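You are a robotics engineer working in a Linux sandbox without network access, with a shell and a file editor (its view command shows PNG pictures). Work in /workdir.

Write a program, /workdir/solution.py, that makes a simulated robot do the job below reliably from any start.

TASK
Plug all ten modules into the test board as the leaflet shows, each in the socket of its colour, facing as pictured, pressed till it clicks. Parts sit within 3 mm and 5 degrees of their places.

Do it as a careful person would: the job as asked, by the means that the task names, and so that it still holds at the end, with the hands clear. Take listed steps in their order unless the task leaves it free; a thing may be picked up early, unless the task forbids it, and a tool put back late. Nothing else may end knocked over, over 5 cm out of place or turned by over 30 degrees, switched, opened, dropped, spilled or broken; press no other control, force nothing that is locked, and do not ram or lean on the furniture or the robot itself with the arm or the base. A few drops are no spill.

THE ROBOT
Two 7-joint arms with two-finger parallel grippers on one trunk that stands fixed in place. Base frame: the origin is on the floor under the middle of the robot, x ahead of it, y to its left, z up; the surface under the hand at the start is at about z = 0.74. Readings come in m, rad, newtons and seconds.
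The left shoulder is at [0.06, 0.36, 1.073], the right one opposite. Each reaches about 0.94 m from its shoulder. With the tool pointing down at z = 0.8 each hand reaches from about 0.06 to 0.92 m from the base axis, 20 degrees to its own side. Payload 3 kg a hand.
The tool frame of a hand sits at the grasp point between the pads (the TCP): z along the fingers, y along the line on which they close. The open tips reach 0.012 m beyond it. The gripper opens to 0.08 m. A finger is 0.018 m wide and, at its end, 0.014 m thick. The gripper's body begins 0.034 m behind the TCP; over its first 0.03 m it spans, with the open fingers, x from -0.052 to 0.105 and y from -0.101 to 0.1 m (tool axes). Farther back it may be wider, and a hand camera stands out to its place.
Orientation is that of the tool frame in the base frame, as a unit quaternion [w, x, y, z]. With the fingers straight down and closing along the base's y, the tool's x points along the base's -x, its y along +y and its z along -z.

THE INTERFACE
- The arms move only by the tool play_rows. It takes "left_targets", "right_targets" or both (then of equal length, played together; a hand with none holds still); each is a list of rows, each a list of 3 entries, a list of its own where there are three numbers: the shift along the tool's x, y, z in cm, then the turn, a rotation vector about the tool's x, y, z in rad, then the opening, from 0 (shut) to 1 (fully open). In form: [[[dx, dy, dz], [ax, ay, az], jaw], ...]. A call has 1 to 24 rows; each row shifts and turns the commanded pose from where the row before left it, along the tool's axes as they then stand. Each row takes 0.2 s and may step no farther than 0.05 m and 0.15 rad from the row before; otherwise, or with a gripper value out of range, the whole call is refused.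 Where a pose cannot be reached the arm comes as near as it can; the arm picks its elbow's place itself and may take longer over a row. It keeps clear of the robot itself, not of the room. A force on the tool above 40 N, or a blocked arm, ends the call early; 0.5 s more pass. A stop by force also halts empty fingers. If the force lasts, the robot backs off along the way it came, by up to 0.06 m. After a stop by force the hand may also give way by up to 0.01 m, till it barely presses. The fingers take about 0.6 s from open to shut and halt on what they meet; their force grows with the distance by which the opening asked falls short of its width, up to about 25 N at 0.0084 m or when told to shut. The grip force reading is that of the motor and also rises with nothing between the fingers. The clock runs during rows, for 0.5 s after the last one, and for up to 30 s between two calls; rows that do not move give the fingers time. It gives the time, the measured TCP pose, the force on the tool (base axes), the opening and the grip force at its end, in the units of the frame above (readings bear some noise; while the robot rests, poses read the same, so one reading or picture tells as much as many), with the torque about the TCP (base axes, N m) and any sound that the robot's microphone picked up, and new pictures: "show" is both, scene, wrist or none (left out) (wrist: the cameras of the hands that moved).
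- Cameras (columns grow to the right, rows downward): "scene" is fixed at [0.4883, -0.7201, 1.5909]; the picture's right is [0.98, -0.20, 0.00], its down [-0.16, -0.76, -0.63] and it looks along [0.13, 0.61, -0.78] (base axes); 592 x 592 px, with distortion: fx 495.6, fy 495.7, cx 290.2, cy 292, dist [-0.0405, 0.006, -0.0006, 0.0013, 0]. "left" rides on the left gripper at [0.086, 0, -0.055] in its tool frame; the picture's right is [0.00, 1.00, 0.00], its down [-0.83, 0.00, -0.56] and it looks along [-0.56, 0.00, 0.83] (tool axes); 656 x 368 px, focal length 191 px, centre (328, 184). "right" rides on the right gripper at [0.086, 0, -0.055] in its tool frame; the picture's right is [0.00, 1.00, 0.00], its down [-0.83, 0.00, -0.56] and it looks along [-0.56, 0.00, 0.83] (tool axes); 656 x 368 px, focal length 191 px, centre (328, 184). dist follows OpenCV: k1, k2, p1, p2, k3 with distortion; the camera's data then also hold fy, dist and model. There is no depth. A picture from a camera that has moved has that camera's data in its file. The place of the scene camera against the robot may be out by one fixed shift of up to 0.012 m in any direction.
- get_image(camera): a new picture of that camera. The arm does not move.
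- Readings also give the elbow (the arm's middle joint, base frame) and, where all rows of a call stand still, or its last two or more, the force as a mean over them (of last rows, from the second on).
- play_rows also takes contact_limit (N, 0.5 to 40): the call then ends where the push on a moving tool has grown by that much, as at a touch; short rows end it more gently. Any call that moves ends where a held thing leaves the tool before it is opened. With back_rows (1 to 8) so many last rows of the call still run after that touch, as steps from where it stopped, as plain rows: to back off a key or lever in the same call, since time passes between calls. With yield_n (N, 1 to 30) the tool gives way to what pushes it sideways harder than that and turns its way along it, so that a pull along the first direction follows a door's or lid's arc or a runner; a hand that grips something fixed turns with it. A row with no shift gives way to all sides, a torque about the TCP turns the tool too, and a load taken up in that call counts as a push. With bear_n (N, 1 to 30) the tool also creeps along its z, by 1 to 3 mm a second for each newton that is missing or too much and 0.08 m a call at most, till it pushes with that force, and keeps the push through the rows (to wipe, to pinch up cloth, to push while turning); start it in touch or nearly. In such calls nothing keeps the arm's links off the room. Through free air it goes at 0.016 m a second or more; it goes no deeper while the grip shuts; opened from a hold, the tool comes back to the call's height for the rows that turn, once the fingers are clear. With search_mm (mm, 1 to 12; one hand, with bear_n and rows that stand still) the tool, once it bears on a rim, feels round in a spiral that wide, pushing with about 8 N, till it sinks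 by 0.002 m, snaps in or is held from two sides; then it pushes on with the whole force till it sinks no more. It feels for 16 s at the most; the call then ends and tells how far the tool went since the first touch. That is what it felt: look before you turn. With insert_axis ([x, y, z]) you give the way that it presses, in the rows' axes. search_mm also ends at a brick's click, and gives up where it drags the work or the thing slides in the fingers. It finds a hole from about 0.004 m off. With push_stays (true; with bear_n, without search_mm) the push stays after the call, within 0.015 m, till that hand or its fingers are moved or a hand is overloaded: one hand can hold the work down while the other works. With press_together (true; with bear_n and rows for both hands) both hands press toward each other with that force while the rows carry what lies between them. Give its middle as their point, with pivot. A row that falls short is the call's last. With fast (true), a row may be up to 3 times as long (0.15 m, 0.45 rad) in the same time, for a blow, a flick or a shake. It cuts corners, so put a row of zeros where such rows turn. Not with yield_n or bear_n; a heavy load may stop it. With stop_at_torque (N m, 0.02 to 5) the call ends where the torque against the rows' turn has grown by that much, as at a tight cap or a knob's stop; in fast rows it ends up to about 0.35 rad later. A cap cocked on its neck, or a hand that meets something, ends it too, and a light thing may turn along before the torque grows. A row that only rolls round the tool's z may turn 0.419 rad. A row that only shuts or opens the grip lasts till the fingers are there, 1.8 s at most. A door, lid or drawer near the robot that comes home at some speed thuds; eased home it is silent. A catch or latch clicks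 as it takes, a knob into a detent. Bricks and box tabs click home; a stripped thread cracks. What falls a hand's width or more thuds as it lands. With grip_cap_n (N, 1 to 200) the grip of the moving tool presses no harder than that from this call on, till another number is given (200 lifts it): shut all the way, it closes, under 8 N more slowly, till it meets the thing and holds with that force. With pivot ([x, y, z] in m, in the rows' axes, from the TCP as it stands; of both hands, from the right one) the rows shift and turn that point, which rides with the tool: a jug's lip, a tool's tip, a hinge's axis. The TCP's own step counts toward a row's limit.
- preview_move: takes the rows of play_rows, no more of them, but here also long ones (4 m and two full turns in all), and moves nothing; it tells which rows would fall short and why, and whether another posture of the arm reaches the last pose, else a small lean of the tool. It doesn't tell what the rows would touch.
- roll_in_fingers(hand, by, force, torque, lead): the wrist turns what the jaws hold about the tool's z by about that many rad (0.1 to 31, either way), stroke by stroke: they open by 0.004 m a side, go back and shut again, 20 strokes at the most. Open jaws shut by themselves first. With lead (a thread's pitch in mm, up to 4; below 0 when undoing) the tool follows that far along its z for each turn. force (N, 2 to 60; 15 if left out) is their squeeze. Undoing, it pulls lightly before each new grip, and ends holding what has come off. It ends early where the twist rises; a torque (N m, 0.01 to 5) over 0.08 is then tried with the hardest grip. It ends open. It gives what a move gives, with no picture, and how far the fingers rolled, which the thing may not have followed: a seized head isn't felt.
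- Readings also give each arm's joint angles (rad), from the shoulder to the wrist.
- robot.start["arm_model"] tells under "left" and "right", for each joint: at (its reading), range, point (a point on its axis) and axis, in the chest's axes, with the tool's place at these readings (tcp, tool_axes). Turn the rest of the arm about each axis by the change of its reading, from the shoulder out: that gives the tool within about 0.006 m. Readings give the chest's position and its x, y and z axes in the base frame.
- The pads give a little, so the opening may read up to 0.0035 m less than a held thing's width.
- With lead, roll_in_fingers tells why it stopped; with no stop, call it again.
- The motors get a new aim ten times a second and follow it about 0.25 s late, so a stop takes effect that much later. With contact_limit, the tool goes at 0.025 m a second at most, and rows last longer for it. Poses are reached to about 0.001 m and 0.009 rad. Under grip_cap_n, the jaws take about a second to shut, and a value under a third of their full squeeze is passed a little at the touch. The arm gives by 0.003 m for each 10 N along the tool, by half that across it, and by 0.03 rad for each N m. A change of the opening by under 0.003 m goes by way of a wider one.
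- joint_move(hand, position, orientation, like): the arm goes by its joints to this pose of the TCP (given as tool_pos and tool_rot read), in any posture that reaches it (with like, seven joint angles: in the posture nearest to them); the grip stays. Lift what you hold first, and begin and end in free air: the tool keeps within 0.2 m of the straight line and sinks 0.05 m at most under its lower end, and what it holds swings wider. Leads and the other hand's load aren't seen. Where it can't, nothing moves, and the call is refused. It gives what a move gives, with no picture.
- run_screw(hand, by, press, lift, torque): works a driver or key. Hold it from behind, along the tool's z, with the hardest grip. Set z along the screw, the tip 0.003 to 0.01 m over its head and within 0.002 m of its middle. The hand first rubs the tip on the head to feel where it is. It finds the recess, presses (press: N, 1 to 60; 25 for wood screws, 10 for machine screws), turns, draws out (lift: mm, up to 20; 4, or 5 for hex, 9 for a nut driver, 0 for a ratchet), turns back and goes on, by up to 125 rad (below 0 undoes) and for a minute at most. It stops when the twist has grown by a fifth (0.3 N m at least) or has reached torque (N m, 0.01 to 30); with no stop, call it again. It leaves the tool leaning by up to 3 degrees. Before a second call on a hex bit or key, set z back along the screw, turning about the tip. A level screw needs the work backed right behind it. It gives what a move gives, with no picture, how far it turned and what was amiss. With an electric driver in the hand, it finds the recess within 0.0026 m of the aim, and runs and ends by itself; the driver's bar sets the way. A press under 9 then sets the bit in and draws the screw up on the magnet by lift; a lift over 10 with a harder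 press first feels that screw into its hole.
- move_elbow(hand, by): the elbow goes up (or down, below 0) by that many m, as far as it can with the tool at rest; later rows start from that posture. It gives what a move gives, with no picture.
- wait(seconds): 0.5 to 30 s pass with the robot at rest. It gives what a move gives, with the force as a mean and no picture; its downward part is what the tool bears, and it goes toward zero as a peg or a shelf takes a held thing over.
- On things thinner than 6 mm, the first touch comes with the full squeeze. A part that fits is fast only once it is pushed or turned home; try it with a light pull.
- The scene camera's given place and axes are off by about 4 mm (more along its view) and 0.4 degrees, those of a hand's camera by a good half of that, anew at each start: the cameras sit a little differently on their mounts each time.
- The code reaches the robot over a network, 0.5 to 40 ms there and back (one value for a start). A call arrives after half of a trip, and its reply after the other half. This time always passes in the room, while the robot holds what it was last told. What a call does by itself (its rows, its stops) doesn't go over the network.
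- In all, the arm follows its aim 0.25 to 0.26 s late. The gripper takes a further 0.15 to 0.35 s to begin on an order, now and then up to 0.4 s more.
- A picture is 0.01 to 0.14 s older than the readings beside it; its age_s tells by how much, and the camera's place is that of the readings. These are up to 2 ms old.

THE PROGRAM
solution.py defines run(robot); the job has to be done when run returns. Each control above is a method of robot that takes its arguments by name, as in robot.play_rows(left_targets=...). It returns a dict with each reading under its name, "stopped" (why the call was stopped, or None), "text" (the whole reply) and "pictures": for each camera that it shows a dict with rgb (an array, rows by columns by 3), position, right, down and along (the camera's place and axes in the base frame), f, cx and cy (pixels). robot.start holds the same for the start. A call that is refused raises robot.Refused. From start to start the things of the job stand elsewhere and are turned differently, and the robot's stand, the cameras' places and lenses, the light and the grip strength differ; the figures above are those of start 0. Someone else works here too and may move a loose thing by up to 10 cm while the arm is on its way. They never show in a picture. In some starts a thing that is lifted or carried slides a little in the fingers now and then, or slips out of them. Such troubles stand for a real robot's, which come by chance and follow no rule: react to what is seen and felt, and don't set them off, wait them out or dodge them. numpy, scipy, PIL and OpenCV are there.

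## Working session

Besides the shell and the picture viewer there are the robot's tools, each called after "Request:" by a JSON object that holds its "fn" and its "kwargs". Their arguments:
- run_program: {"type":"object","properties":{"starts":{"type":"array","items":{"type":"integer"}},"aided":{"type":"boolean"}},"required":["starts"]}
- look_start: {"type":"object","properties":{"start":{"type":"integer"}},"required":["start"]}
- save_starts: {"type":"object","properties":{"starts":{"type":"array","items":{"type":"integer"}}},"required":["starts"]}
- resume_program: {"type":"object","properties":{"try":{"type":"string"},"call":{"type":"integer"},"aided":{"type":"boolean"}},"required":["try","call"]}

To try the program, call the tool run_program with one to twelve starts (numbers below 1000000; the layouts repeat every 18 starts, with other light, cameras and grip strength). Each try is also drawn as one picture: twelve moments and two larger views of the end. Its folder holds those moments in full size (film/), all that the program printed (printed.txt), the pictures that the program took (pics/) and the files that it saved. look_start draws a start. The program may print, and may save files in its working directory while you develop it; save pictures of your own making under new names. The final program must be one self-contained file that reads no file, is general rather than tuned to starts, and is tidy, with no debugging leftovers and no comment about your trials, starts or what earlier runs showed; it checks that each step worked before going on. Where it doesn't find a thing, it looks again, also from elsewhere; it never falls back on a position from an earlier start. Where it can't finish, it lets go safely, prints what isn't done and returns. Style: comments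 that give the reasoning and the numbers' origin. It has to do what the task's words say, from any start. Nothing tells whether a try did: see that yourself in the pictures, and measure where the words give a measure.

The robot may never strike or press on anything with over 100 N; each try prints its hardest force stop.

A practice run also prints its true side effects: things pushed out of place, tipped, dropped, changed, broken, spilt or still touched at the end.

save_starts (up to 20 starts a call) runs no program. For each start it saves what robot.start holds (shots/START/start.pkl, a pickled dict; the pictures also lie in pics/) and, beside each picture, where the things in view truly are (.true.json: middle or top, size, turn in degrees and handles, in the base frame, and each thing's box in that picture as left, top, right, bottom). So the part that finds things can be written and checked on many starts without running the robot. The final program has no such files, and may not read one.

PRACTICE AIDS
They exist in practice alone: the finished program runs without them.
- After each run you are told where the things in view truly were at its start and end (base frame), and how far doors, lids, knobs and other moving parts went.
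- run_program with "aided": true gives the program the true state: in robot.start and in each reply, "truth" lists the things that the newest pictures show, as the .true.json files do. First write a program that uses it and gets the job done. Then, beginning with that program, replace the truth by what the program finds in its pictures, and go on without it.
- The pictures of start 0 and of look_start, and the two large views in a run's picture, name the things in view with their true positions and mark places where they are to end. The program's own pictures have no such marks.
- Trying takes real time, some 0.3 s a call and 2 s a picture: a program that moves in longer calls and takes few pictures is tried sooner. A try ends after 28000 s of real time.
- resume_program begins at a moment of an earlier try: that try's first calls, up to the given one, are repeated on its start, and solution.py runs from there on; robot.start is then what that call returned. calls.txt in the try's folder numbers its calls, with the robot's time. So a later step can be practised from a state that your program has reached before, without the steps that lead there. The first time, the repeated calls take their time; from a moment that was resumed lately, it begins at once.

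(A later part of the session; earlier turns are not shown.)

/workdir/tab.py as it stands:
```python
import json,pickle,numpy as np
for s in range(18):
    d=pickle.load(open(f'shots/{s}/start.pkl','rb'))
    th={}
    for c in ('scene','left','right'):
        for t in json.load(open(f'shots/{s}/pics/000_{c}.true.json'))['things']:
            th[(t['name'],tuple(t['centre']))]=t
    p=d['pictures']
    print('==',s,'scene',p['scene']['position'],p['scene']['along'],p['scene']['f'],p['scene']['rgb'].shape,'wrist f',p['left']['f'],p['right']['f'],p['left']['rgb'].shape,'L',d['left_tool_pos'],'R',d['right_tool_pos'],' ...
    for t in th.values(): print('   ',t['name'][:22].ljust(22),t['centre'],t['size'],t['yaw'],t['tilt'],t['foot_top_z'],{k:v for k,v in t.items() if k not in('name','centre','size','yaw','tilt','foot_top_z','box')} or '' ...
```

```bash
cd /workdir; sed -i 's/for s in range(18):/import sys\nfor s in map(int,sys.argv[1:]):/' tab.py; python3 tab.py 18 36 19 1000 5003; pip list 2>/dev/null; which gcc g++ cc
```

```text
== 18 scene [ 0.2668 -1.1528  1.5382] [ 0.2814  0.7934 -0.5398] 770.6 (592, 592, 3) wrist f 191.3 191.3 (368, 656, 3) L [0.6146, 0.1892, 1.0877] R [0.6053, -0.318, 0.9852] chest [0.0, -0.0, 1.0729]
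    blue speed module      [0.754, 0.345, 0.758] [0.03, 0.012, 0.036] 143.0 0 [0.74, 0.776] 
    blue speed module      [0.51, -0.053, 0.758] [0.03, 0.012, 0.036] 80.0 0 [0.74, 0.776] 
    blue speed module      [0.55, -0.118, 0.758] [0.03, 0.012, 0.036] -43.0 0 [0.74, 0.776] 
    blue speed module      [0.85, -0.015, 0.746] [0.03, 0.012, 0.036] 99.0 90 [0.74, 0.752] 
    teal flight module     [0.582, -0.191, 0.754] [0.036, 0.036, 0.028] 22.0 0 [0.74, 0.768] 
    beige satellite module [0.808, -0.035, 0.753] [0.026, 0.026, 0.022] -61.0 90 [0.74, 0.766] 
    white radio module     [0.618, -0.125, 0.758] [0.028, 0.014, 0.037] -90.0 0 [0.74, 0.777] 
    purple video module    [0.594, -0.51, 0.752] [0.032, 0.022, 0.024] -25.0 0 [0.74, 0.764] 
    black filter module    [0.913, -0.347, 0.758] [0.016, 0.014, 0.036] 171.0 0 [0.74, 0.776] 
    yellow power plug      [0.821, -0.164, 0.75] [0.021, 0.012, 0.036] 175.0 90 [0.74, 0.761] 
    module holder          [0.715, -0.36, 0.748] [0.18, 0.25, 0.016] -90.0 0 [0.74, 0.756] 
    speed module holder    [0.69, 0.177, 0.748] [0.175, 0.18, 0.016] -90.0 0 [0.74, 0.756] 
== 36 scene [ 0.4848 -0.8458  1.4418] [ 0.1379  0.7434 -0.6545] 538.2 (592, 592, 3) wrist f 191.3 191.3 (368, 656, 3) L [0.6025, 0.2085, 1.0234] R [0.5099, -0.3487, 1.0003] chest [-0.0, -0.0, 1.073]
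    blue speed module      [0.754, 0.345, 0.758] [0.03, 0.012, 0.036] 143.0 0 [0.74, 0.776] 
    blue speed module      [0.51, -0.053, 0.758] [0.03, 0.012, 0.036] 80.0 0 [0.74, 0.776] 
    blue speed module      [0.55, -0.118, 0.758] [0.03, 0.012, 0.036] -43.0 0 [0.74, 0.776] 
    blue speed module      [0.85, -0.015, 0.746] [0.03, 0.012, 0.036] 99.0 90 [0.74, 0.752] 
    teal flight module     [0.582, -0.19, 0.754] [0.036, 0.036, 0.028] 22.0 0 [0.74, 0.768] 
    beige satellite module [0.808, -0.035, 0.753] [0.026, 0.026, 0.022] -61.0 90 [0.74, 0.766] 
    white radio module     [0.618, -0.125, 0.758] [0.028, 0.014, 0.037] -90.0 0 [0.74, 0.777] 
    purple video module    [0.594, -0.51, 0.752] [0.032, 0.022, 0.024] -25.0 0 [0.74, 0.764] 
    black filter module    [0.913, -0.347, 0.758] [0.016, 0.014, 0.036] 171.0 0 [0.74, 0.776] 
    yellow power plug      [0.821, -0.163, 0.75] [0.021, 0.012, 0.036] 175.0 90 [0.74, 0.761] 
    speed module holder    [0.69, 0.177, 0.748] [0.175, 0.18, 0.016] -90.0 0 [0.74, 0.756] 
    module holder          [0.715, -0.36, 0.748] [0.18, 0.25, 0.016] -90.0 0 [0.74, 0.756] 
== 19 scene [0.1844 0.6458 1.4151] [ 0.4286 -0.6263 -0.6512] 543.7 (592, 592, 3) wrist f 191.3 191.3 (368, 656, 3) L [0.5806, 0.1811, 1.01] R [0.5539, -0.2547, 1.0569] chest [0.0, 0.0001, 1.0728]
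    blue speed module      [0.577, 0.089, 0.758] [0.03, 0.012, 0.036] -2.0 0 [0.74, 0.776] 
    blue speed module      [0.521, 0.417, 0.758] [0.03, 0.012, 0.036] -165.0 0 [0.74, 0.776] 
    blue speed module      [0.587, 0.247, 0.758] [0.03, 0.012, 0.036] -13.0 0 [0.74, 0.776] 
    blue speed module      [0.615, 0.148, 0.75] [0.03, 0.012, 0.036] -50.0 97 [0.74, 0.76] 
    teal flight module     [0.58, -0.203, 0.76] [0.036, 0.036, 0.028] 82.0 0 [0.746, 0.774] 
    beige satellite module [0.844, 0.042, 0.751] [0.026, 0.026, 0.022] -160.0 0 [0.74, 0.762] 
    white radio module     [0.807, -0.059, 0.758] [0.028, 0.014, 0.037] -4.0 0 [0.74, 0.777] 
    purple video module    [0.523, 0.146, 0.752] [0.032, 0.022, 0.024] 175.0 0 [0.74, 0.764] 
    black filter module    [0.834, -0.187, 0.758] [0.016, 0.014, 0.036] 137.0 0 [0.74, 0.776] 
    yellow power plug      [0.518, -0.034, 0.758] [0.021, 0.012, 0.036] -135.0 0 [0.74, 0.776] 
    module holder          [0.636, -0.184, 0.748] [0.18, 0.25, 0.016] -78.0 0 [0.74, 0.756] 
    speed module holder    [0.69, 0.377, 0.748] [0.175, 0.18, 0.016] -90.0 0 [0.74, 0.756] 
== 1000 scene [ 0.356  -0.6879  1.564 ] [ 0.2147  0.6631 -0.7171] 495.2 (592, 592, 3) wrist f 191.3 191.3 (368, 656, 3) L [0.5058, 0.1854, 1.0187] R [0.4824, -0.2282, 1.0775] chest [0.0, -0.0, 1.073]
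    blue speed module      [0.733, 0.17, 0.764] [0.03, 0.012, 0.036] -34.0 0 [0.746, 0.782] 
    blue speed module      [0.851, -0.034, 0.758] [0.03, 0.012, 0.036] -57.0 0 [0.74, 0.776] 
    blue speed module      [0.823, 0.354, 0.758] [0.03, 0.012, 0.036] -88.0 0 [0.74, 0.776] 
    blue speed module      [0.833, 0.017, 0.758] [0.03, 0.012, 0.036] 33.0 0 [0.74, 0.776] 
    teal flight module     [0.424, -0.267, 0.754] [0.036, 0.036, 0.028] -114.0 0 [0.74, 0.768] 
    beige satellite module [0.631, -0.081, 0.757] [0.026, 0.026, 0.022] -173.0 6 [0.745, 0.77] 
    white radio module     [0.633, -0.413, 0.758] [0.028, 0.014, 0.037] -107.0 0 [0.74, 0.777] 
    purple video module    [0.927, -0.323, 0.752] [0.032, 0.022, 0.024] -132.0 0 [0.74, 0.764] 
    black filter module    [0.608, -0.147, 0.747] [0.016, 0.014, 0.036] -46.0 91 [0.739, 0.754] 
    yellow power plug      [0.753, -0.219, 0.752] [0.021, 0.012, 0.036] -83.0 90 [0.746, 0.758] 
    speed module holder    [0.728, 0.194, 0.748] [0.175, 0.18, 0.016] -86.0 0 [0.74, 0.756] 
    module holder          [0.713, -0.271, 0.748] [0.18, 0.25, 0.016] -89.0 0 [0.74, 0.756] 
== 5003 scene [0.411  0.2868 1.847 ] [ 0.1281 -0.1098 -0.9857] 517.1 (592, 592, 3) wrist f 191.3 191.3 (368, 656, 3) L [0.5089, 0.3525, 1.0669] R [0.6486, -0.1665, 1.0797] chest [0.0001, -0.0002, 1.073]
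    blue speed module      [0.585, 0.488, 0.758] [0.03, 0.012, 0.036] -19.0 0 [0.74, 0.776] 
    blue speed module      [0.773, 0.089, 0.758] [0.03, 0.012, 0.036] -139.0 0 [0.74, 0.776] 
    blue speed module      [0.715, 0.408, 0.764] [0.03, 0.012, 0.036] 136.0 0 [0.746, 0.782] 
    blue speed module      [0.554, 0.232, 0.758] [0.03, 0.012, 0.036] 150.0 0 [0.74, 0.776] 
    teal flight module     [0.66, -0.173, 0.76] [0.036, 0.036, 0.028] -64.0 0 [0.746, 0.774] 
    beige satellite module [0.648, -0.385, 0.751] [0.026, 0.026, 0.022] -54.0 0 [0.74, 0.762] 
    white radio module     [0.603, -0.051, 0.764] [0.028, 0.014, 0.037] 0.0 0 [0.746, 0.783] 
    purple video module    [0.875, -0.245, 0.752] [0.032, 0.022, 0.024] 123.0 0 [0.74, 0.764] 
    black filter module    [0.751, -0.177, 0.764] [0.016, 0.014, 0.036] 49.0 0 [0.746, 0.782] 
    yellow power plug      [0.439, -0.045, 0.758] [0.021, 0.012, 0.036] 135.0 0 [0.74, 0.776] 
    module holder          [0.628, -0.194, 0.748] [0.18, 0.25, 0.016] -88.0 0 [0.74, 0.756] 
    speed module holder    [0.693, 0.322, 0.748] [0.175, 0.18, 0.016] -89.0 0 [0.74, 0.756] which: no gcc in (/usr/local/sbin:/usr/local/bin:/usr/sbin:/usr/bin:/sbin:/bin)
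which: no g++ in (/usr/local/sbin:/usr/local/bin:/usr/sbin:/usr/bin:/sbin:/bin)
which: no cc in (/usr/local/sbin:/usr/local/bin:/usr/sbin:/usr/bin:/sbin:/bin)
```

```bash
mkdir -p /workdir/dev; cd /workdir; cat > dev/lib0.py <<'E'
import numpy as np, pickle, time
from scipy.spatial.transform import Rotation as Rot
def qR(q): return Rot.from_quat([q[1],q[2],q[3],q[0]]).as_matrix()
def Rq(R):
    q=Rot.from_matrix(R).as_quat(); return [q[3],q[0],q[1],q[2]]
def Rz(a): return Rot.from_euler('z',a,degrees=True).as_matrix()
def Ry(a): return Rot.from_euler('y',a,degrees=True).as_matrix()
def Rx(a): return Rot.from_euler('x',a,degrees=True).as_matrix()
DOWN=np.diag([-1.,1,-1])
CAM=np.array([0.086,0,-0.055])
LOG=[]
class Arm:
    def __init__(s,robot,side):
        s.r=robot; s.side=side; s.last=robot.start; s.jaw=1.0
        s.cp,s.cR=s.pose()
    def pose(s):
        return np.array(s.last[s.side+'_tool_pos']),qR(s.last[s.side+'_tool_rot'])
    def rows(s,p,R,jaw,step=0.045,ast=0.14):
        p0,R0=s.cp,s.cR
        rv=Rot.from_matrix(R0.T@R).as_rotvec()
        n=max(1,int(np.ceil(max(np.linalg.norm(p-p0)/step,np.linalg.norm(rv)/ast))))
        out=[]
        for i in range(n):
            Ri=R0@Rot.from_rotvec(rv*i/n).as_matrix()
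            out.append([list(Ri.T@(p-p0)/n*100),list(rv/n),jaw])
        return out
    def move(s,p,R=None,jaw=None,show=None,step=0.045,ast=0.14,hold=0,**kw):
        p=np.array(p,float); R=s.cR if R is None else R
        if jaw is not None: s.jaw=jaw
        rows=s.rows(p,R,s.jaw,step,ast)+[[[0,0,0],[0,0,0],s.jaw]]*hold
        while rows:
            k=dict(kw)
            if show and len(rows)<=24: k['show']=show
            s.last=s.r.play_rows(**{s.side+'_targets':rows[:24]},**k); rows=rows[24:]
            if s.last['stopped']: print('STOP',s.last['stopped']); break
        s.cp,s.cR=p,R
        mp,mR=s.pose()
        e=(mp-p)*1000; ea=np.degrees(Rot.from_matrix(mR@R.T).as_rotvec())
        if s.last['stopped'] or np.linalg.norm(e)>5: s.cp,s.cR=mp,mR
        print(s.side,'move',p.round(4),'err mm',e.round(1),'deg',ea.round(2),'t',s.last['t'],'F',s.last[s.side+'_contact_force'],'w',s.last[s.side+'_gripper_width'],'q',s.last[s.side+'_joint angles'])
        if show: LOG.append(s.last)
        return s.last
def dump(name='log.pkl'):
    pickle.dump(LOG,open(name,'wb'))
E
cat dev/lib0.py > solution.py; cat >> solution.py <<'E'
def run(robot):
    print(robot.start.get('truth'))
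    L=Arm(robot,'left'); R=Arm(robot,'right')
    R.move([0.45,-0.4,1.05],DOWN)
    r=L.move([0.68,0.12,0.98],DOWN,show='both')
    print(r['text']); print(r.keys())
    L.move([0.72,0.12,0.88],DOWN,show='wrist')
    L.move([0.72,0.12,0.82],DOWN,show='wrist')
    L.move([0.74,0.12,0.86],Ry(34)@DOWN,show='wrist')
    L.move([0.78,0.12,0.93],Ry(-26)@DOWN,show='wrist')
    for y in (0.25,0.12,-0.01):
        L.move([0.88,y,0.92],Ry(-40)@DOWN,show='wrist')
    for y in (-0.01,0.12,0.25):
        L.move([0.845,y,0.84],Ry(-40)@DOWN,show='wrist')
    L.move([0.7,0.25,1.0],DOWN)
    dump()
E
```

```text
(no output)
```

Request:
{"fn": "run_program", "kwargs": {"starts": [9], "aided": true}}

```text
start 9: the program ran to its end; ended at 20 s after 13 calls; force stops 0; side effects: none; picture: runs/004_start9/film.png
truly, at the start (base frame, m): blue speed module middle [0.592, 0.189, 0.758], turned 41.0 degrees; blue speed module middle [0.826, 0.176, 0.758], turned 85.0 degrees; blue speed module middle [0.805, 0.336, 0.758], turned -166.0 degrees; blue speed module middle [0.652, 0.478, 0.758], turned -12.0 degrees; teal flight module middle [0.667, -0.091, 0.754], turned 178.0 degrees; beige satellite module middle [0.571, 0.001, 0.751], turned -41.0 degrees; white radio module middle [0.855, 0.104, 0.758], turned -125.0 degrees; purple video module middle [0.834, -0.042, 0.752], turned -9.0 degrees; black filter module middle [0.724, -0.23, 0.754], turned 74.0 degrees; yellow power plug middle [0.773, -0.198, 0.764], turned 171.0 degrees; module holder middle [0.737, -0.242, 0.748], turned -102.0 degrees; speed module holder middle [0.69, 0.327, 0.748], turned -90.0 degrees
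truly, at the end (base frame, m): blue speed module middle [0.592, 0.189, 0.758], turned 41.0 degrees; blue speed module middle [0.826, 0.176, 0.758], turned 85.0 degrees; blue speed module middle [0.805, 0.336, 0.758], turned -166.0 degrees; blue speed module middle [0.652, 0.478, 0.758], turned -12.0 degrees; teal flight module middle [0.667, -0.091, 0.754], turned 178.0 degrees; beige satellite module middle [0.571, 0.001, 0.751], turned -41.0 degrees; white radio module middle [0.855, 0.104, 0.758], turned -125.0 degrees; purple video module middle [0.834, -0.042, 0.752], turned -9.0 degrees; black filter module middle [0.724, -0.23, 0.754], turned 74.0 degrees; yellow power plug middle [0.773, -0.198, 0.764], turned 171.0 degrees; speed module holder middle [0.69, 0.327, 0.748], turned -90.0 degrees; leaflet middle [1.017, 0.05, 0.873], turned -83.0 degrees; module holder middle [0.737, -0.242, 0.748], turned -102.0 degrees
ngles: [0.058, -0.456, -0.15, 2.587, -0.079, 1.005, -0.035]
right_elbow: [-0.0033, -0.3742, 1.392]
left joints allow a turn about the tool's z of: [4.538, -1.745]
chest position: [-0.0002, 0.0001, 1.0732]
chest axes: [[1.0, 0.0, 0.0001], [0.0, 1.0, 0.0], [-0.0001, 0.0, 1.0]]
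dict_keys(['stopped', 'text', 't', 'left_tool_pos', 'left_tool_rot', 'left_contact_force', 'left_torque', 'left_gripper_width', 'left_gripper_force', 'left_joint angles', 'left_elbow', 'right_tool_pos', 'right_tool_rot', 'right_contact_force', 'right_torque', 'right_gripper_width', 'right_gripper_force', 'right_joint angles', 'right_elbow', "left joints allow a turn about the tool's z of", 'chest position', 'chest axes', 'truth', 'pictures'])
left move [0.72 0.12 0.88] err mm [0.5 0.  0.1] deg [ 0.    0.11 -0.11] t 4.2 F [0.0, -0.5, 0.5] w 0.0801 q [0.246, 0.695, 0.124, 1.56, -0.099, 0.895, 0.403]
left move [0.72 0.12 0.82] err mm [0.6 0.8 0.1] deg [0. 0. 0.] t 5.2 F [0.4, 0.4, 0.5] w 0.0801 q [0.255, 0.794, 0.112, 1.553, -0.11, 0.799, 0.408]
left move [0.74 0.12 0.86] err mm [-6.6  1.2 -9.5] deg [-0.14 -8.46 -0.08] t 6.8 F [-0.7, -0.6, -0.6] w 0.0801 q [0.251, 1.274, 0.157, 0.548, -0.012, 1.747, 0.328]
left move [0.78 0.12 0.93] err mm [ 0.  -0.1 -0.7] deg [-0.27  0.23  0.17] t 8.9 F [-0.3, -0.4, 0.4] w 0.0801 q [0.356, 0.637, -0.035, 1.665, -0.291, 0.429, 0.578]
left move [0.88 0.25 0.92] err mm [ 0.3 -3.6 -1.4] deg [0.   0.12 0.  ] t 11.0 F [0.3, 0.3, -0.1] w 0.0801 q [0.166, 0.843, -0.059, 1.463, -0.307, 0.155, 0.429]
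left move [0.88 0.12 0.92] err mm [ 0.6 -0.4 -1.3] deg [0.18 0.27 0.19] t 12.1 F [0.4, 0.1, -0.7] w 0.0801 q [0.405, 0.942, -0.175, 1.274, -0.302, 0.288, 0.614]
left move [ 0.88 -0.01  0.92] err mm [ 1.  -2.1  0.1] deg [0.   0.12 0.  ] t 14.0 F [0.2, -0.5, 1.1] w 0.0801 q [0.538, 1.215, -0.197, 0.761, -0.269, 0.572, 0.709]
left move [ 0.845 -0.01   0.84 ] err mm [ 0. -3.  1.] deg [0.   0.23 0.  ] t 15.7 F [0.5, 0.0, -0.3] w 0.0801 q [0.618, 1.178, -0.278, 1.044, -0.321, 0.353, 0.857]
left move [0.845 0.12  0.84 ] err mm [-3.5 -2.4 -0.8] deg [-0.07  0.12 -0.15] t 16.8 F [-0.5, -0.4, -0.1] w 0.0801 q [0.487, 0.988, -0.272, 1.436, -0.36, 0.087, 0.759]
left move [0.845 0.25  0.84 ] err mm [-1.5 -1.8 -0.2] deg [0.   0.23 0.  ] t 18.7 F [-0.4, 1.1, 0.2] w 0.0801 q [0.234, 0.904, -0.164, 1.59, -0.398, -0.037, 0.583]
left move [0.7  0.25 1.  ] err mm [-0.3 -0.5  1.1] deg [0.23 0.   0.11] t 20.3 F [-0.6, 1.2, -0.6] w 0.0801 q [-0.047, 0.377, 0.248, 1.752, -0.11, 1.026, 0.244]
```

```bash
cd /workdir; ls -R runs/004_start9; head -c 6000 runs/004_start9/printed.txt; cat runs/004_start9/calls.txt | cut -c1-300
```

```text
runs/004_start9:
calls.txt
film
film.png
log.pkl
pics
printed.txt
solution.py

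runs/004_start9/film:
00_0s.png
01_0s.png
02_3s.png
03_3s.png
04_9s.png
05_9s.png
06_14s.png
07_14s.png
08_20s.png
09_20s.png
10_20s.png
11_20s.png

runs/004_start9/pics:
000_left.json
000_left.png
000_right.json
000_right.png
000_scene.json
000_scene.png
002_left.json
002_left.png
002_scene.json
002_scene.png
003_left.json
003_left.png
004_left.json
004_left.png
005_left.json
005_left.png
006_left.json
006_left.png
008_left.json
008_left.png
009_left.json
009_left.png
010_left.json
010_left.png
012_left.json
012_left.png
013_left.json
013_left.png
014_left.json
014_left.png
[{'name': 'blue speed module', 'centre': [0.592, 0.189, 0.758], 'size': [0.03, 0.012, 0.036], 'yaw': 41.0, 'tilt': 0, 'foot_top_z': [0.74, 0.776]}, {'name': 'blue speed module', 'centre': [0.826, 0.176, 0.758], 'size': [0.03, 0.012, 0.036], 'yaw': 85.0, 'tilt': 0, 'foot_top_z': [0.74, 0.776]}, {'name': 'blue speed module', 'centre': [0.805, 0.336, 0.758], 'size': [0.03, 0.012, 0.036], 'yaw': -166.0, 'tilt': 0, 'foot_top_z': [0.74, 0.776]}, {'name': 'blue speed module', 'centre': [0.652, 0.478, 0.758], 'size': [0.03, 0.012, 0.036], 'yaw': -12.0, 'tilt': 0, 'foot_top_z': [0.74, 0.776]}, {'name': 'teal flight module', 'centre': [0.667, -0.091, 0.754], 'size': [0.036, 0.036, 0.028], 'yaw': 178.0, 'tilt': 0, 'foot_top_z': [0.74, 0.768]}, {'name': 'beige satellite module', 'centre': [0.571, 0.001, 0.751], 'size': [0.026, 0.026, 0.022], 'yaw': -41.0, 'tilt': 0, 'foot_top_z': [0.74, 0.762]}, {'name': 'white radio module', 'centre': [0.855, 0.104, 0.758], 'size': [0.028, 0.014, 0.037], 'yaw': -125.0, 'tilt': 0, 'foot_top_z': [0.74, 0.777]}, {'name': 'purple video module', 'centre': [0.834, -0.042, 0.752], 'size': [0.032, 0.022, 0.024], 'yaw': -9.0, 'tilt': 0, 'foot_top_z': [0.74, 0.764]}, {'name': 'black filter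 module', 'centre': [0.724, -0.23, 0.754], 'size': [0.016, 0.014, 0.036], 'yaw': 74.0, 'tilt': 94, 'foot_top_z': [0.744, 0.763]}, {'name': 'yellow power plug', 'centre': [0.773, -0.198, 0.764], 'size': [0.021, 0.012, 0.036], 'yaw': 171.0, 'tilt': 0, 'foot_top_z': [0.746, 0.782]}, {'name': 'module holder', 'centre': [0.737, -0.242, 0.748], 'size': [0.18, 0.25, 0.016], 'yaw': -102.0, 'tilt': 0, 'foot_top_z': [0.74, 0.756]}, {'name': 'speed module holder', 'centre': [0.69, 0.327, 0.748], 'size': [0.175, 0.18, 0.016], 'yaw': -90.0, 'tilt': 0, 'foot_top_z': [0.74, 0.756]}]
right move [ 0.45 -0.4   1.05] err mm [ 0.8  1.3 -0.4] deg [ 0.23 -0.11  0.  ] t 1.6 F [-0.3, -0.4, -0.4] w 0.0802 q [0.058, -0.457, -0.152, 2.59, -0.075, 1.004, -0.038]
left move [0.68 0.12 0.98] err mm [ 0.8  2.4 -1.4] deg [0.11 0.23 0.  ] t 3.1 F [0.8, -0.9, -0.5] w 0.0801 q [0.239, 0.445, 0.147, 1.698, -0.075, 1.007, 0.412]
t: 3.1
left_tool_pos: [0.6808, 0.1224, 0.9786]
left_tool_rot: [-0.002, 0.0, 1.0, 0.001]
left_contact_force: [0.8, -0.9, -0.5]
left_torque: [-0.01, 0.02, 0.02]
left_gripper_width: 0.0801
left_gripper_force: 0.0
left_joint angles: [0.239, 0.445, 0.147, 1.698, -0.075, 1.007, 0.412]
left_elbow: [0.2585, 0.3005, 1.3223]
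right_tool_pos: [0.4512, -0.3987, 1.05]
right_tool_rot: [0.0, 0.0, 1.0, 0.0]
right_contact_force: [-0.9, -0.6, -0.1]
right_torque: [0.02, 0.01, -0.01]
right_gripper_width: 0.0802
right_gripper_force: 0.0
right_joint angles: [0.058, -0.456, -0.15, 2.587, -0.079, 1.005, -0.035]
right_elbow: [-0.0033, -0.3742, 1.392]
left joints allow a turn about the tool's z of: [4.538, -1.745]
chest position: [-0.0002, 0.0001, 1.0732]
chest axes: [[1.0, 0.0, 0.0001], [0.0, 1.0, 0.0], [-0.0001, 0.0, 1.0]]
dict_keys(['stopped', 'text', 't', 'left_tool_pos', 'left_tool_rot', 'left_contact_force', 'left_torque', 'left_gripper_width', 'left_gripper_force', 'left_joint angles', 'left_elbow', 'right_tool_pos', 'right_tool_rot', 'right_contact_force', 'right_torque', 'right_gripper_width', 'right_gripper_force', 'right_joint angles', 'right_elbow', "left joints allow a turn about the tool's z of", 'chest position', 'chest axes', 'truth', 'pictures'])
left move [0.72 0.12 0.88] err mm [0.5 0.  0.1] deg [ 0.    0.11 -0.11] t 4.2 F [0.0, -0.5, 0.5] w 0.0801 q [0.246, 0.695, 0.124, 1.56, -0.099, 0.895, 0.403]
left move [0.72 0.12 0.82] err mm [0.6 0.8 0.1] deg [0. 0. 0.] t 5.2 F [0.4, 0.4, 0.5] w 0.0801 q [0.255, 0.794, 0.112, 1.553, -0.11, 0.799, 0.408]
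left move [0.74 0.12 0.86] err mm [-6.6  1.2 -9.5] deg [-0.14 -8.46 -0.08] t 6.8 F [-0.7, -0.6, -0.6] w 0.0801 q [0.251, 1.274, 0.157, 0.548, -0.012, 1.747, 0.328]
left move [0.78 0.12 0.93] err mm [ 0.  -0.1 -0.7] deg [-0.27  0.23  0.17] t 8.9 F [-0.3, -0.4, 0.4] w 0.0801 q [0.356, 0.637, -0.035, 1.665, -0.291, 0.429, 0.578]
left move [0.88 0.25 0.92] err mm [ 0.3 -3.6 -1.4] deg [0.   0.12 0.  ] t 11.0 F [0.3, 0.3, -0.1] w 0.0801 q [0.166, 0.843, -0.059, 1.463, -0.307, 0.155, 0.429]
left move [0.88 0.12 0.92] err mm [ 0.6 -0.4 -1.3] deg [0.18 0.27 0.19] t 12.1 F [0.4, 0.1, -0.7] w 0.0801 q [0.405, 0.942, -0.175, 1.274, -0.302, 0.288, 0.614]
left move [ 0.88 -0.01  0.92] err mm [ 1.  -2.1  0.1] deg [0.   0.12 0.  ] t 14.0 F [0.2, -0.5, 1.1] w 0.0801 q [0.538, 1.215, -0.197, 0.761, -0.269, 0.572, 0.709]
left move [ 0.845 -0.01   0.84 ] err mm [ 0. -3.  1.] deg [0.   0.23 0.  ] t 15.7 F [0.5, 0.0, -0.3] w 0.0801 q [0.618, 1.178, -0.278, 1.044, -0.321, 0.353, 0.857]
left move [0.845 0.12  0.84 ] err mm [-3.5 -2.4 -0.8] deg [-0.07  0.12 -0.15] t 16.8 F [-0.5, -0.4, -0.1] w 0.0801 q [0.487, 0.988, -0.272, 1.436, -0.36, 0.087, 0.759]
left move [0.845 0.25  0.84 ] err mm [-1.5 -1.8 -0.2] deg [0.   0.23 0.  ] t 18.7 F [-0.4, 1.1, 0.2] w 0.0801 q [0.234, 0.904, -0.164, 1.59, -0.398, -0.037, 0.583]
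left move [0.7  0.25 1.  ] err mm [-0.3 -0.5  1.1] deg [0.23 0.   0.11] t 20.3 F [-0.6, 1.2, -0.6] w 0.0801 q [-0.047, 0.377, 0.248, 1.752, -0.11, 1.026, 0.244]
1 1.6 s play_rows
2 3.1 s play_rows
3 4.2 s play_rows
4 5.2 s play_rows
5 6.8 s play_rows
6 8.9 s play_rows
7 11.0 s play_rows
8 12.1 s play_rows
9 14.0 s play_rows
10 15.7 s play_rows
11 16.8 s play_rows
12 18.7 s play_rows
13 20.3 s play_rows
```

```bash
cd /workdir; cat > dev/mont.py <<'E'
import sys
from PIL import Image, ImageDraw
def mont(files,out,cols=2,scale=1.0,crop=None):
    ims=[Image.open(f).convert('RGB') for f in files]
    if crop: ims=[i.crop(crop) for i in ims]
    ims=[i.resize((int(i.width*scale),int(i.height*scale)),Image.LANCZOS) for i in ims]
    w=max(i.width for i in ims); h=max(i.height for i in ims)
    rows=(len(ims)+cols-1)//cols
    m=Image.new('RGB',(w*cols,h*rows))
    for k,i in enumerate(ims):
        ImageDraw.Draw(i).text((2,2),files[k].split('/')[-1],fill=(255,255,0))
        m.paste(i,((k%cols)*w,(k//cols)*h))
    m.save(out)
if __name__=='__main__':
    crop=None
    a=sys.argv[1:]
    if a[0].startswith('crop='): crop=tuple(map(int,a[0][5:].split(','))); a=a[1:]
    mont(a[3:],a[0],int(a[1]),float(a[2]),crop)
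E
P=runs/004_start9/pics; python3 dev/mont.py v.png 2 1.4 $P/002_left.png $P/003_left.png $P/004_left.png $P/005_left.png $P/006_left.png $P/009_left.png $P/010_left.png $P/013_left.png
```

```text
(no output)
```

View /workdir/v.png

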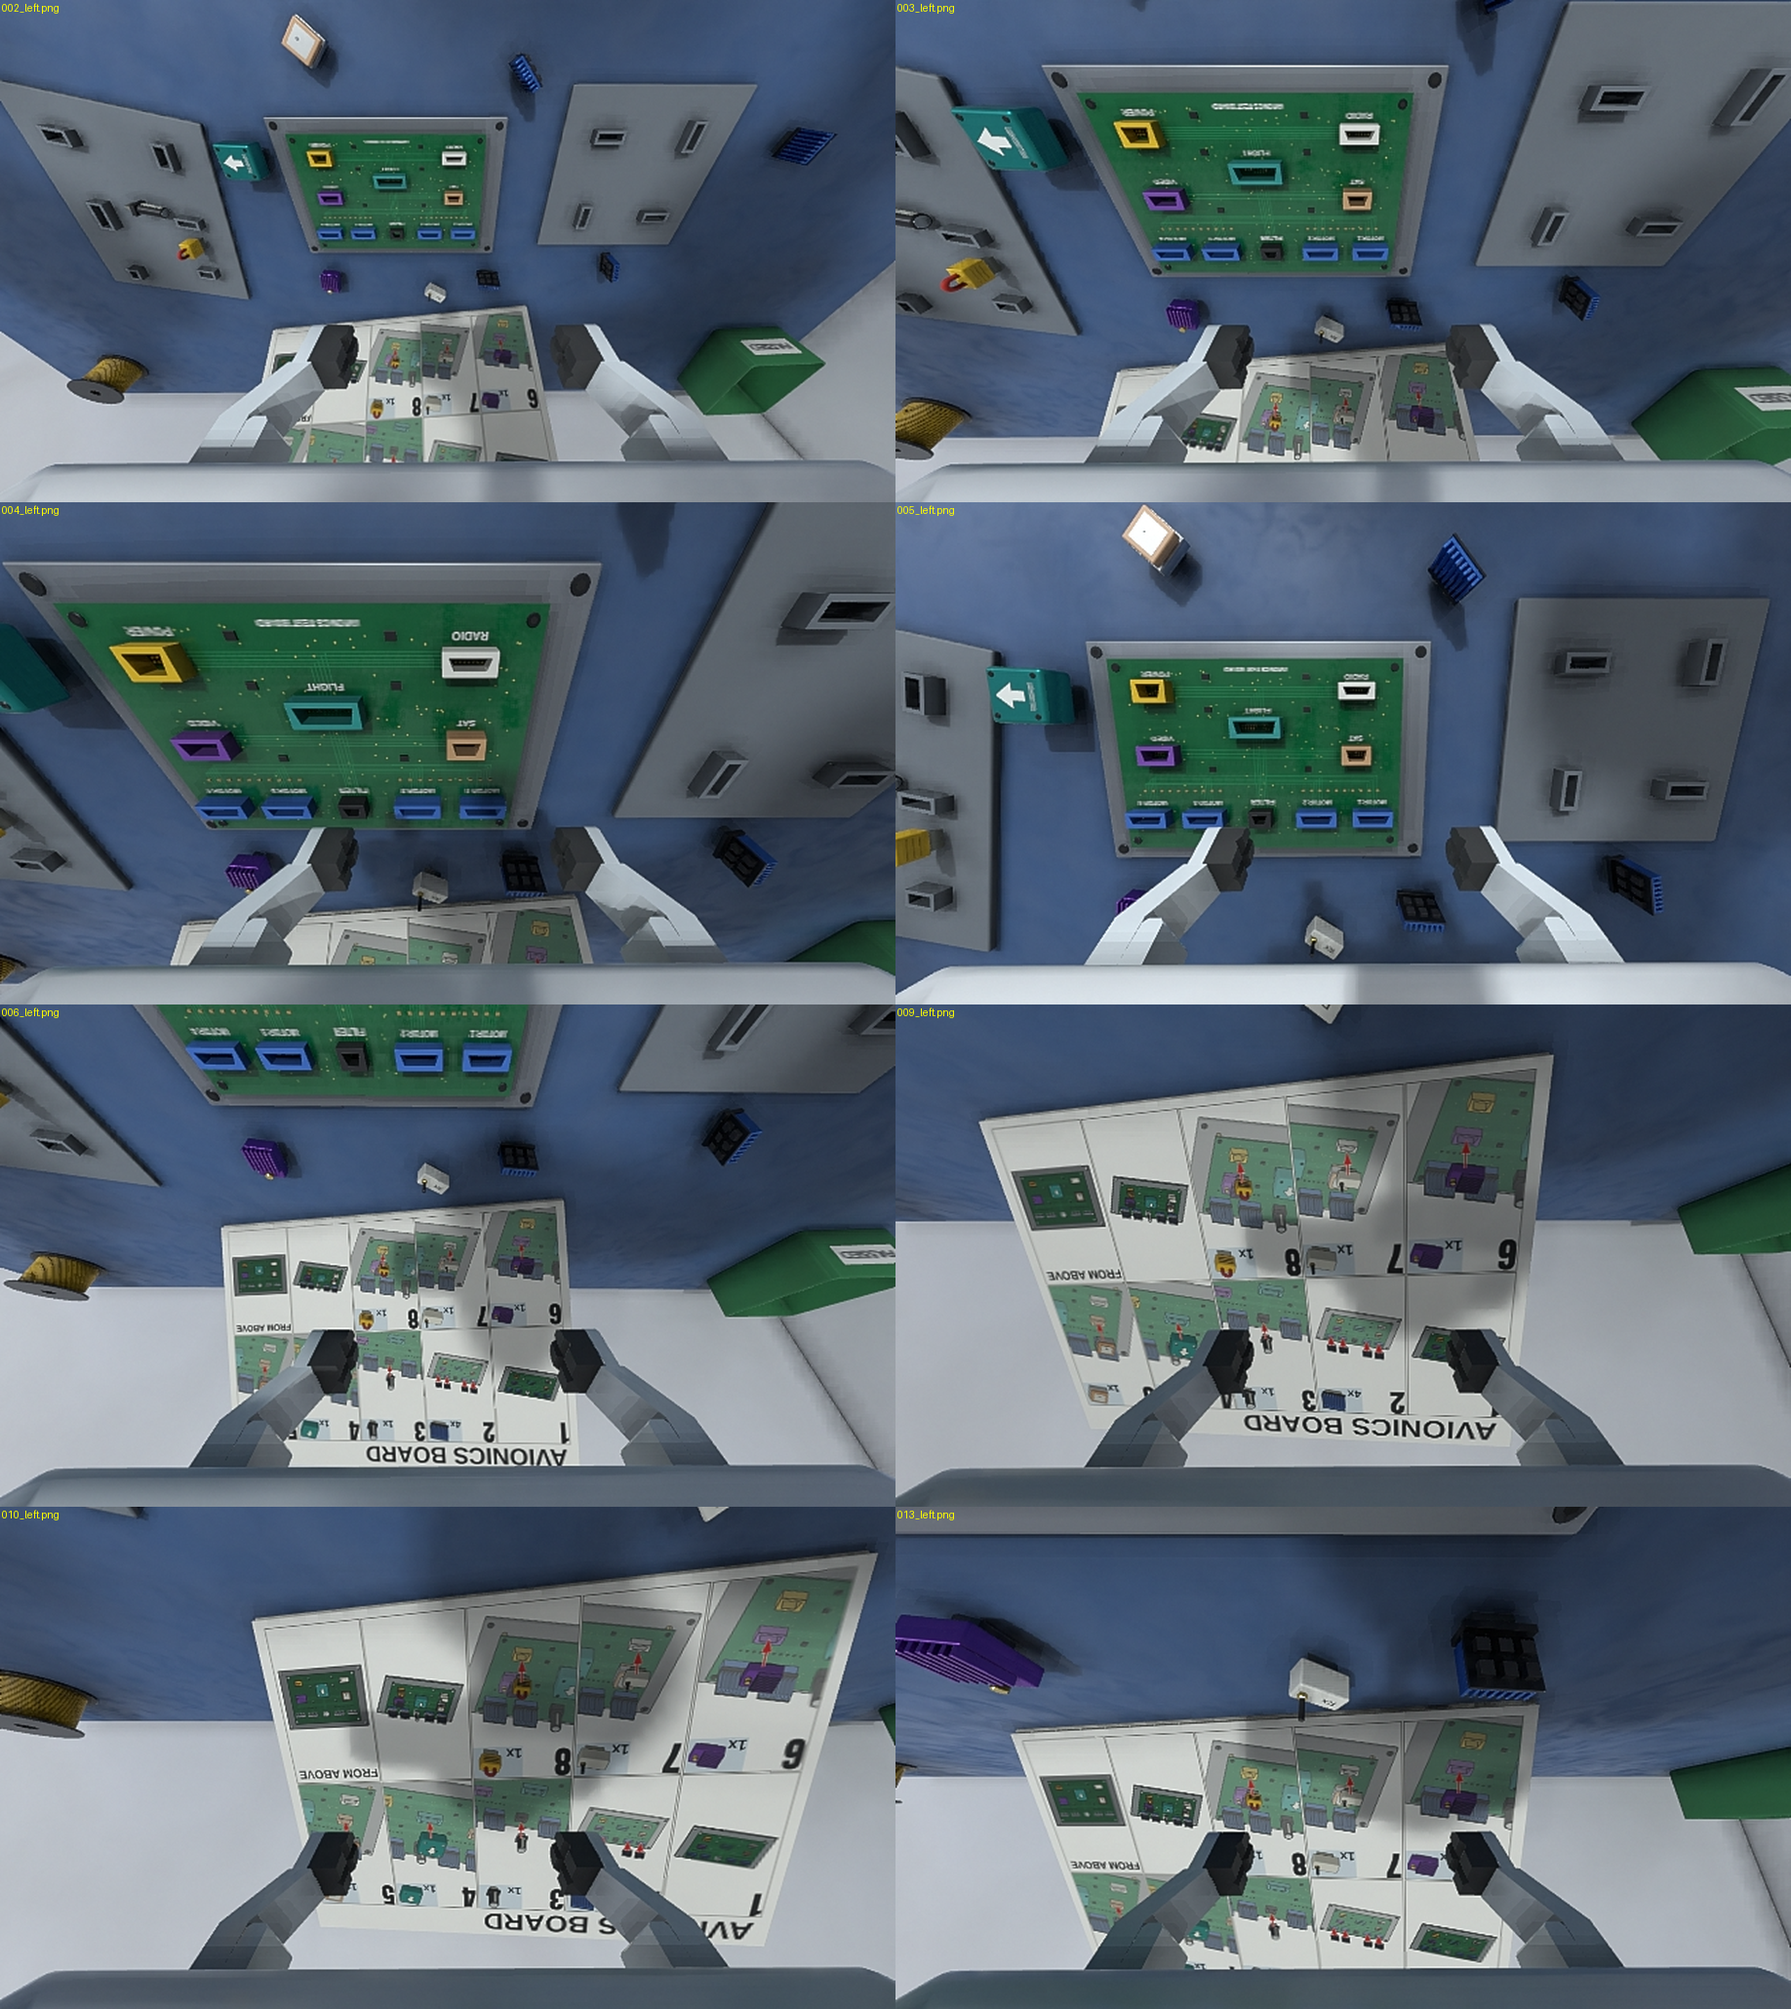

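```bash
cd /workdir; cat > dev/geo.py <<'E'
import numpy as np, json
from PIL import Image
def load(path):
    d=json.load(open(path[:-4]+'.json')); d={k:(np.array(v) if isinstance(v,list) else v) for k,v in d.items()}
    d['rgb']=np.array(Image.open(path).convert('RGB')); return d
def ray(c,u,v):
    d=c['along']+c['right']*(u-c['cx'])/c['f']+c['down']*(v-c['cy'])/c['f']; return d/np.linalg.norm(d)
def proj(c,P):
    d=np.asarray(P)-c['position']; z=d@c['along']
    return np.stack([c['cx']+c['f']*(d@c['right'])/z,c['cy']+c['f']*(d@c['down'])/z],-1)
def tri(obs):
    A=np.zeros((3,3));b=np.zeros(3)
    for c,u,v in obs:
        d=ray(c,u,v);M=np.eye(3)-np.outer(d,d);A+=M;b+=M@c['position']
    return np.linalg.solve(A,b)
E
cd dev; python3 -c "
from geo import *
P='../runs/004_start9/pics/'
a,b,c=[load(P+f'{i:03d}_left.png') for i in (9,10,6)]
s=1.4*1820/1836
def f(x,y,col,row): return ((x-col*910)/s,(y-row*510.5)/s)
print(tri([(a,*f(995,1139,1,2)),(b,*f(257,1646,0,3)),(c,*f(225,1248,0,2))]))
print(tri([(a,*f(1578,1073,1,2)),(b,*f(891,1580,0,3)),(c,*f(573,1219,0,2))]))
print(tri([(a,*f(1108,1452,1,2)),(b,*f(326,1958,0,3))]))
print(tri([(a,*f(1535,1469,1,2)),(b,*f(776,1977,0,3))]))
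"
```

```text
[ 0.94888033 -0.16627069  0.74612784]
[0.89937161 0.24777693 0.74337312]
[ 1.09782022 -0.1480874   1.00364504]
[1.05028959 0.26829167 1.00358214]
```

```bash
cd /workdir; cat dev/lib0.py > solution.py; cat >> solution.py <<'E'
def run(robot):
    L=Arm(robot,'left'); R=Arm(robot,'right')
    R.move([0.45,-0.4,1.05],DOWN)
    Z=Rz(1.0)
    o=np.array([0.852,0.216,0.745]); up=Z@np.array([0.5,0,0.866]); n=Z@np.array([-0.866,0,0.5]); lf=Z@np.array([0,1.,0])
    T=Z@Ry(-60)@DOWN
    L.move([0.78,0.3,1.0],T)
    for h,cols in ((0.165,(2,1,0,-1,-2)),(0.04,(-2,-1,0,1,2))):
        for c in cols:
            cam=o+up*h+n*0.085+lf*c*0.08
            L.move(cam-T@CAM,T,show='wrist',hold=3,step=0.03)
    L.move([0.7,0.25,1.0],DOWN)
    dump()
E
```

```text
(no output)
```

Request:
{"fn": "run_program", "kwargs": {"starts": [11]}}

```text
start 11: the program ran to its end; ended at 28 s after 13 calls; force stops 0; side effects: none; picture: runs/005_start11/film.png
truly, at the start (base frame, m): blue speed module middle [0.766, 0.186, 0.746], turned 75.0 degrees; blue speed module middle [0.795, 0.3, 0.758], turned 144.0 degrees; blue speed module middle [0.786, 0.369, 0.758], turned -109.0 degrees; blue speed module middle [0.506, 0.357, 0.758], turned 90.0 degrees; teal flight module middle [0.478, 0.028, 0.754], turned 130.0 degrees; beige satellite module middle [0.375, 0.041, 0.751], turned -47.0 degrees; white radio module middle [0.567, 0.153, 0.758], turned -133.0 degrees; purple video module middle [0.553, 0.021, 0.752], turned -72.0 degrees; black filter module middle [0.741, -0.22, 0.764], turned 88.0 degrees; yellow power plug middle [0.478, 0.15, 0.758], turned -77.0 degrees; speed module holder middle [0.64, 0.377, 0.748], turned -90.0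 degrees; module holder middle [0.694, -0.19, 0.748], turned -88.0 degrees; leaflet middle [0.945, 0.218, 0.873], turned -89.0 degrees
truly, at the end (base frame, m): blue speed module middle [0.766, 0.186, 0.746], turned 75.0 degrees; blue speed module middle [0.795, 0.3, 0.758], turned 144.0 degrees; blue speed module middle [0.786, 0.369, 0.758], turned -109.0 degrees; blue speed module middle [0.506, 0.357, 0.758], turned 90.0 degrees; teal flight module middle [0.478, 0.028, 0.754], turned 130.0 degrees; beige satellite module middle [0.375, 0.041, 0.751], turned -47.0 degrees; white radio module middle [0.567, 0.153, 0.758], turned -133.0 degrees; purple video module middle [0.553, 0.021, 0.752], turned -72.0 degrees; black filter module middle [0.741, -0.22, 0.764], turned 88.0 degrees; yellow power plug middle [0.478, 0.15, 0.758], turned -77.0 degrees; speed module holder middle [0.64, 0.377, 0.748], turned -90.0 degrees; leaflet middle [0.945, 0.218, 0.873], turned -89.0 degrees; module holder middle [0.694, -0.19, 0.748], turned -88.0 degrees
right move [ 0.45 -0.4   1.05] err mm [-0.3  4.9 -0.1] deg [ 0.23 -0.11  0.  ] t 2.2 F [0.1, 0.1, -0.1] w 0.0802 q [0.096, -0.464, -0.18, 2.594, -0.091, 1.007, -0.017]
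left move [0.78 0.3  1.  ] err mm [1.1 0.4 0.8] deg [ 0.21  0.   -0.22] t 5.2 F [-0.1, 0.0, 0.0] w 0.0799 q [0.607, 0.592, -0.63, 2.061, -0.218, -0.478, 0.52]
left move [0.9487 0.3777 0.9774] err mm [-1.6  0.3  0.1] deg [ 0.15 -0.1  -0.12] t 8.5 F [-0.2, 0.3, 0.0] w 0.0799 q [-0.08, 1.007, -0.005, 1.189, -0.532, -0.119, 0.496]
left move [0.9501 0.2977 0.9774] err mm [-0.6 -0.   1.5] deg [ 0.15 -0.1  -0.12] t 10.2 F [0.6, -0.5, -0.3] w 0.0799 q [0.143, 1.019, -0.202, 1.168, -0.447, -0.094, 0.616]
left move [0.9515 0.2177 0.9774] err mm [-0.  -0.8 -2.1] deg [ 0.15 -0.   -0.12] t 12.0 F [-0.1, 0.6, 0.2] w 0.0799 q [0.319, 1.084, -0.342, 1.08, -0.377, -0.023, 0.717]
left move [0.9529 0.1377 0.9774] err mm [ 0.1 -0.  -2. ] deg [ 0.15 -0.   -0.12] t 13.8 F [-0.1, 0.6, -1.0] w 0.0799 q [0.426, 1.183, -0.414, 0.901, -0.33, 0.11, 0.791]
left move [0.9543 0.0578 0.9774] err mm [-2.3 15.5 -2.3] deg [-0.1  -0.1  -0.13] t 15.2 F [-0.1, -0.4, -0.2] w 0.0799 q [0.442, 1.41, -0.468, 0.471, -0.188, 0.346, 0.763]
left move [0.8918 0.0567 0.8691] err mm [-0.9 -3.   1.8] deg [-0.06 -0.    0.02] t 17.4 F [-0.3, -0.4, 0.3] w 0.0799 q [0.761, 1.326, -0.77, 1.093, -0.232, -0.019, 1.124]
left move [0.8904 0.1367 0.8691] err mm [ 0.6 -2.   2.2] deg [-0.06 -0.    0.02] t 19.2 F [-0.2, -0.1, -0.7] w 0.0799 q [0.707, 1.251, -0.759, 1.281, -0.265, -0.194, 1.073]
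left move [0.889  0.2166 0.8691] err mm [1.2 0.3 4.1] deg [ 0.04 -0.    0.08] t 21.0 F [0.2, -0.2, -0.3] w 0.0799 q [0.597, 1.189, -0.717, 1.388, -0.325, -0.325, 1.016]
left move [0.8876 0.2966 0.8691] err mm [-0.9  1.   0.6] deg [ 0.04 -0.    0.08] t 22.7 F [0.6, 1.1, -0.8] w 0.0799 q [0.469, 1.168, -0.703, 1.424, -0.447, -0.435, 1.044]
left move [0.8862 0.3766 0.8691] err mm [-2.9 -2.1  2.3] deg [ 0.04 -0.    0.08] t 24.5 F [-0.1, 0.6, -0.9] w 0.0799 q [0.305, 1.143, -0.639, 1.415, -0.555, -0.503, 1.018]
left move [0.7  0.25 1.  ] err mm [-0.5  0.7  4.3] deg [0.   0.11 0.11] t 27.7 F [0.1, -0.4, 0.8] w 0.0799 q [-0.403, 0.445, 0.66, 1.74, -0.305, 1.065, 0.363]
```

```bash
cd /workdir/dev; cat > leaf.py <<'E'
from geo import *
import glob,cv2
from lib0 import Rz
fs=sorted(glob.glob('../runs/005_start11/pics/0*_left.png'))[1:]
Z=Rz(1.0)
o=np.array([0.852,0.216,0.745]); up=Z@np.array([0.5,0,0.866]); lf=Z@np.array([0,1.,0])
cells=[(0.2,c) for c in (2,1,0,-1,-2)]+[(0.07,c) for c in (-2,-1,0,1,2)]
out={}
for f,(h,c) in zip(fs,cells):
    cam=load(f)
    a,b=np.meshgrid(np.arange(-0.045,0.045,0.00015),np.arange(0.07,-0.07,-0.00015))
    P=o+up*(h+b[...,None])+lf*(c*0.08-a[...,None])
    uv=proj(cam,P).astype(np.float32)
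    out[(h,c)]=cv2.remap(cam['rgb'],uv[...,0]-.5,uv[...,1]-.5,cv2.INTER_LANCZOS4)
Image.fromarray(np.vstack([np.hstack([out[(0.2,c)] for c in (2,1,0)]),np.hstack([out[(0.2,-1)],out[(0.2,-2)],out[(0.07,2)]])])).save('../v.png')
Image.fromarray(np.vstack([np.hstack([out[(0.07,c)] for c in (1,0)]),np.hstack([out[(0.07,-1)],out[(0.07,-2)]])])).save('../v2.png')
E
python3 leaf.py
```

```text
(no output)
```

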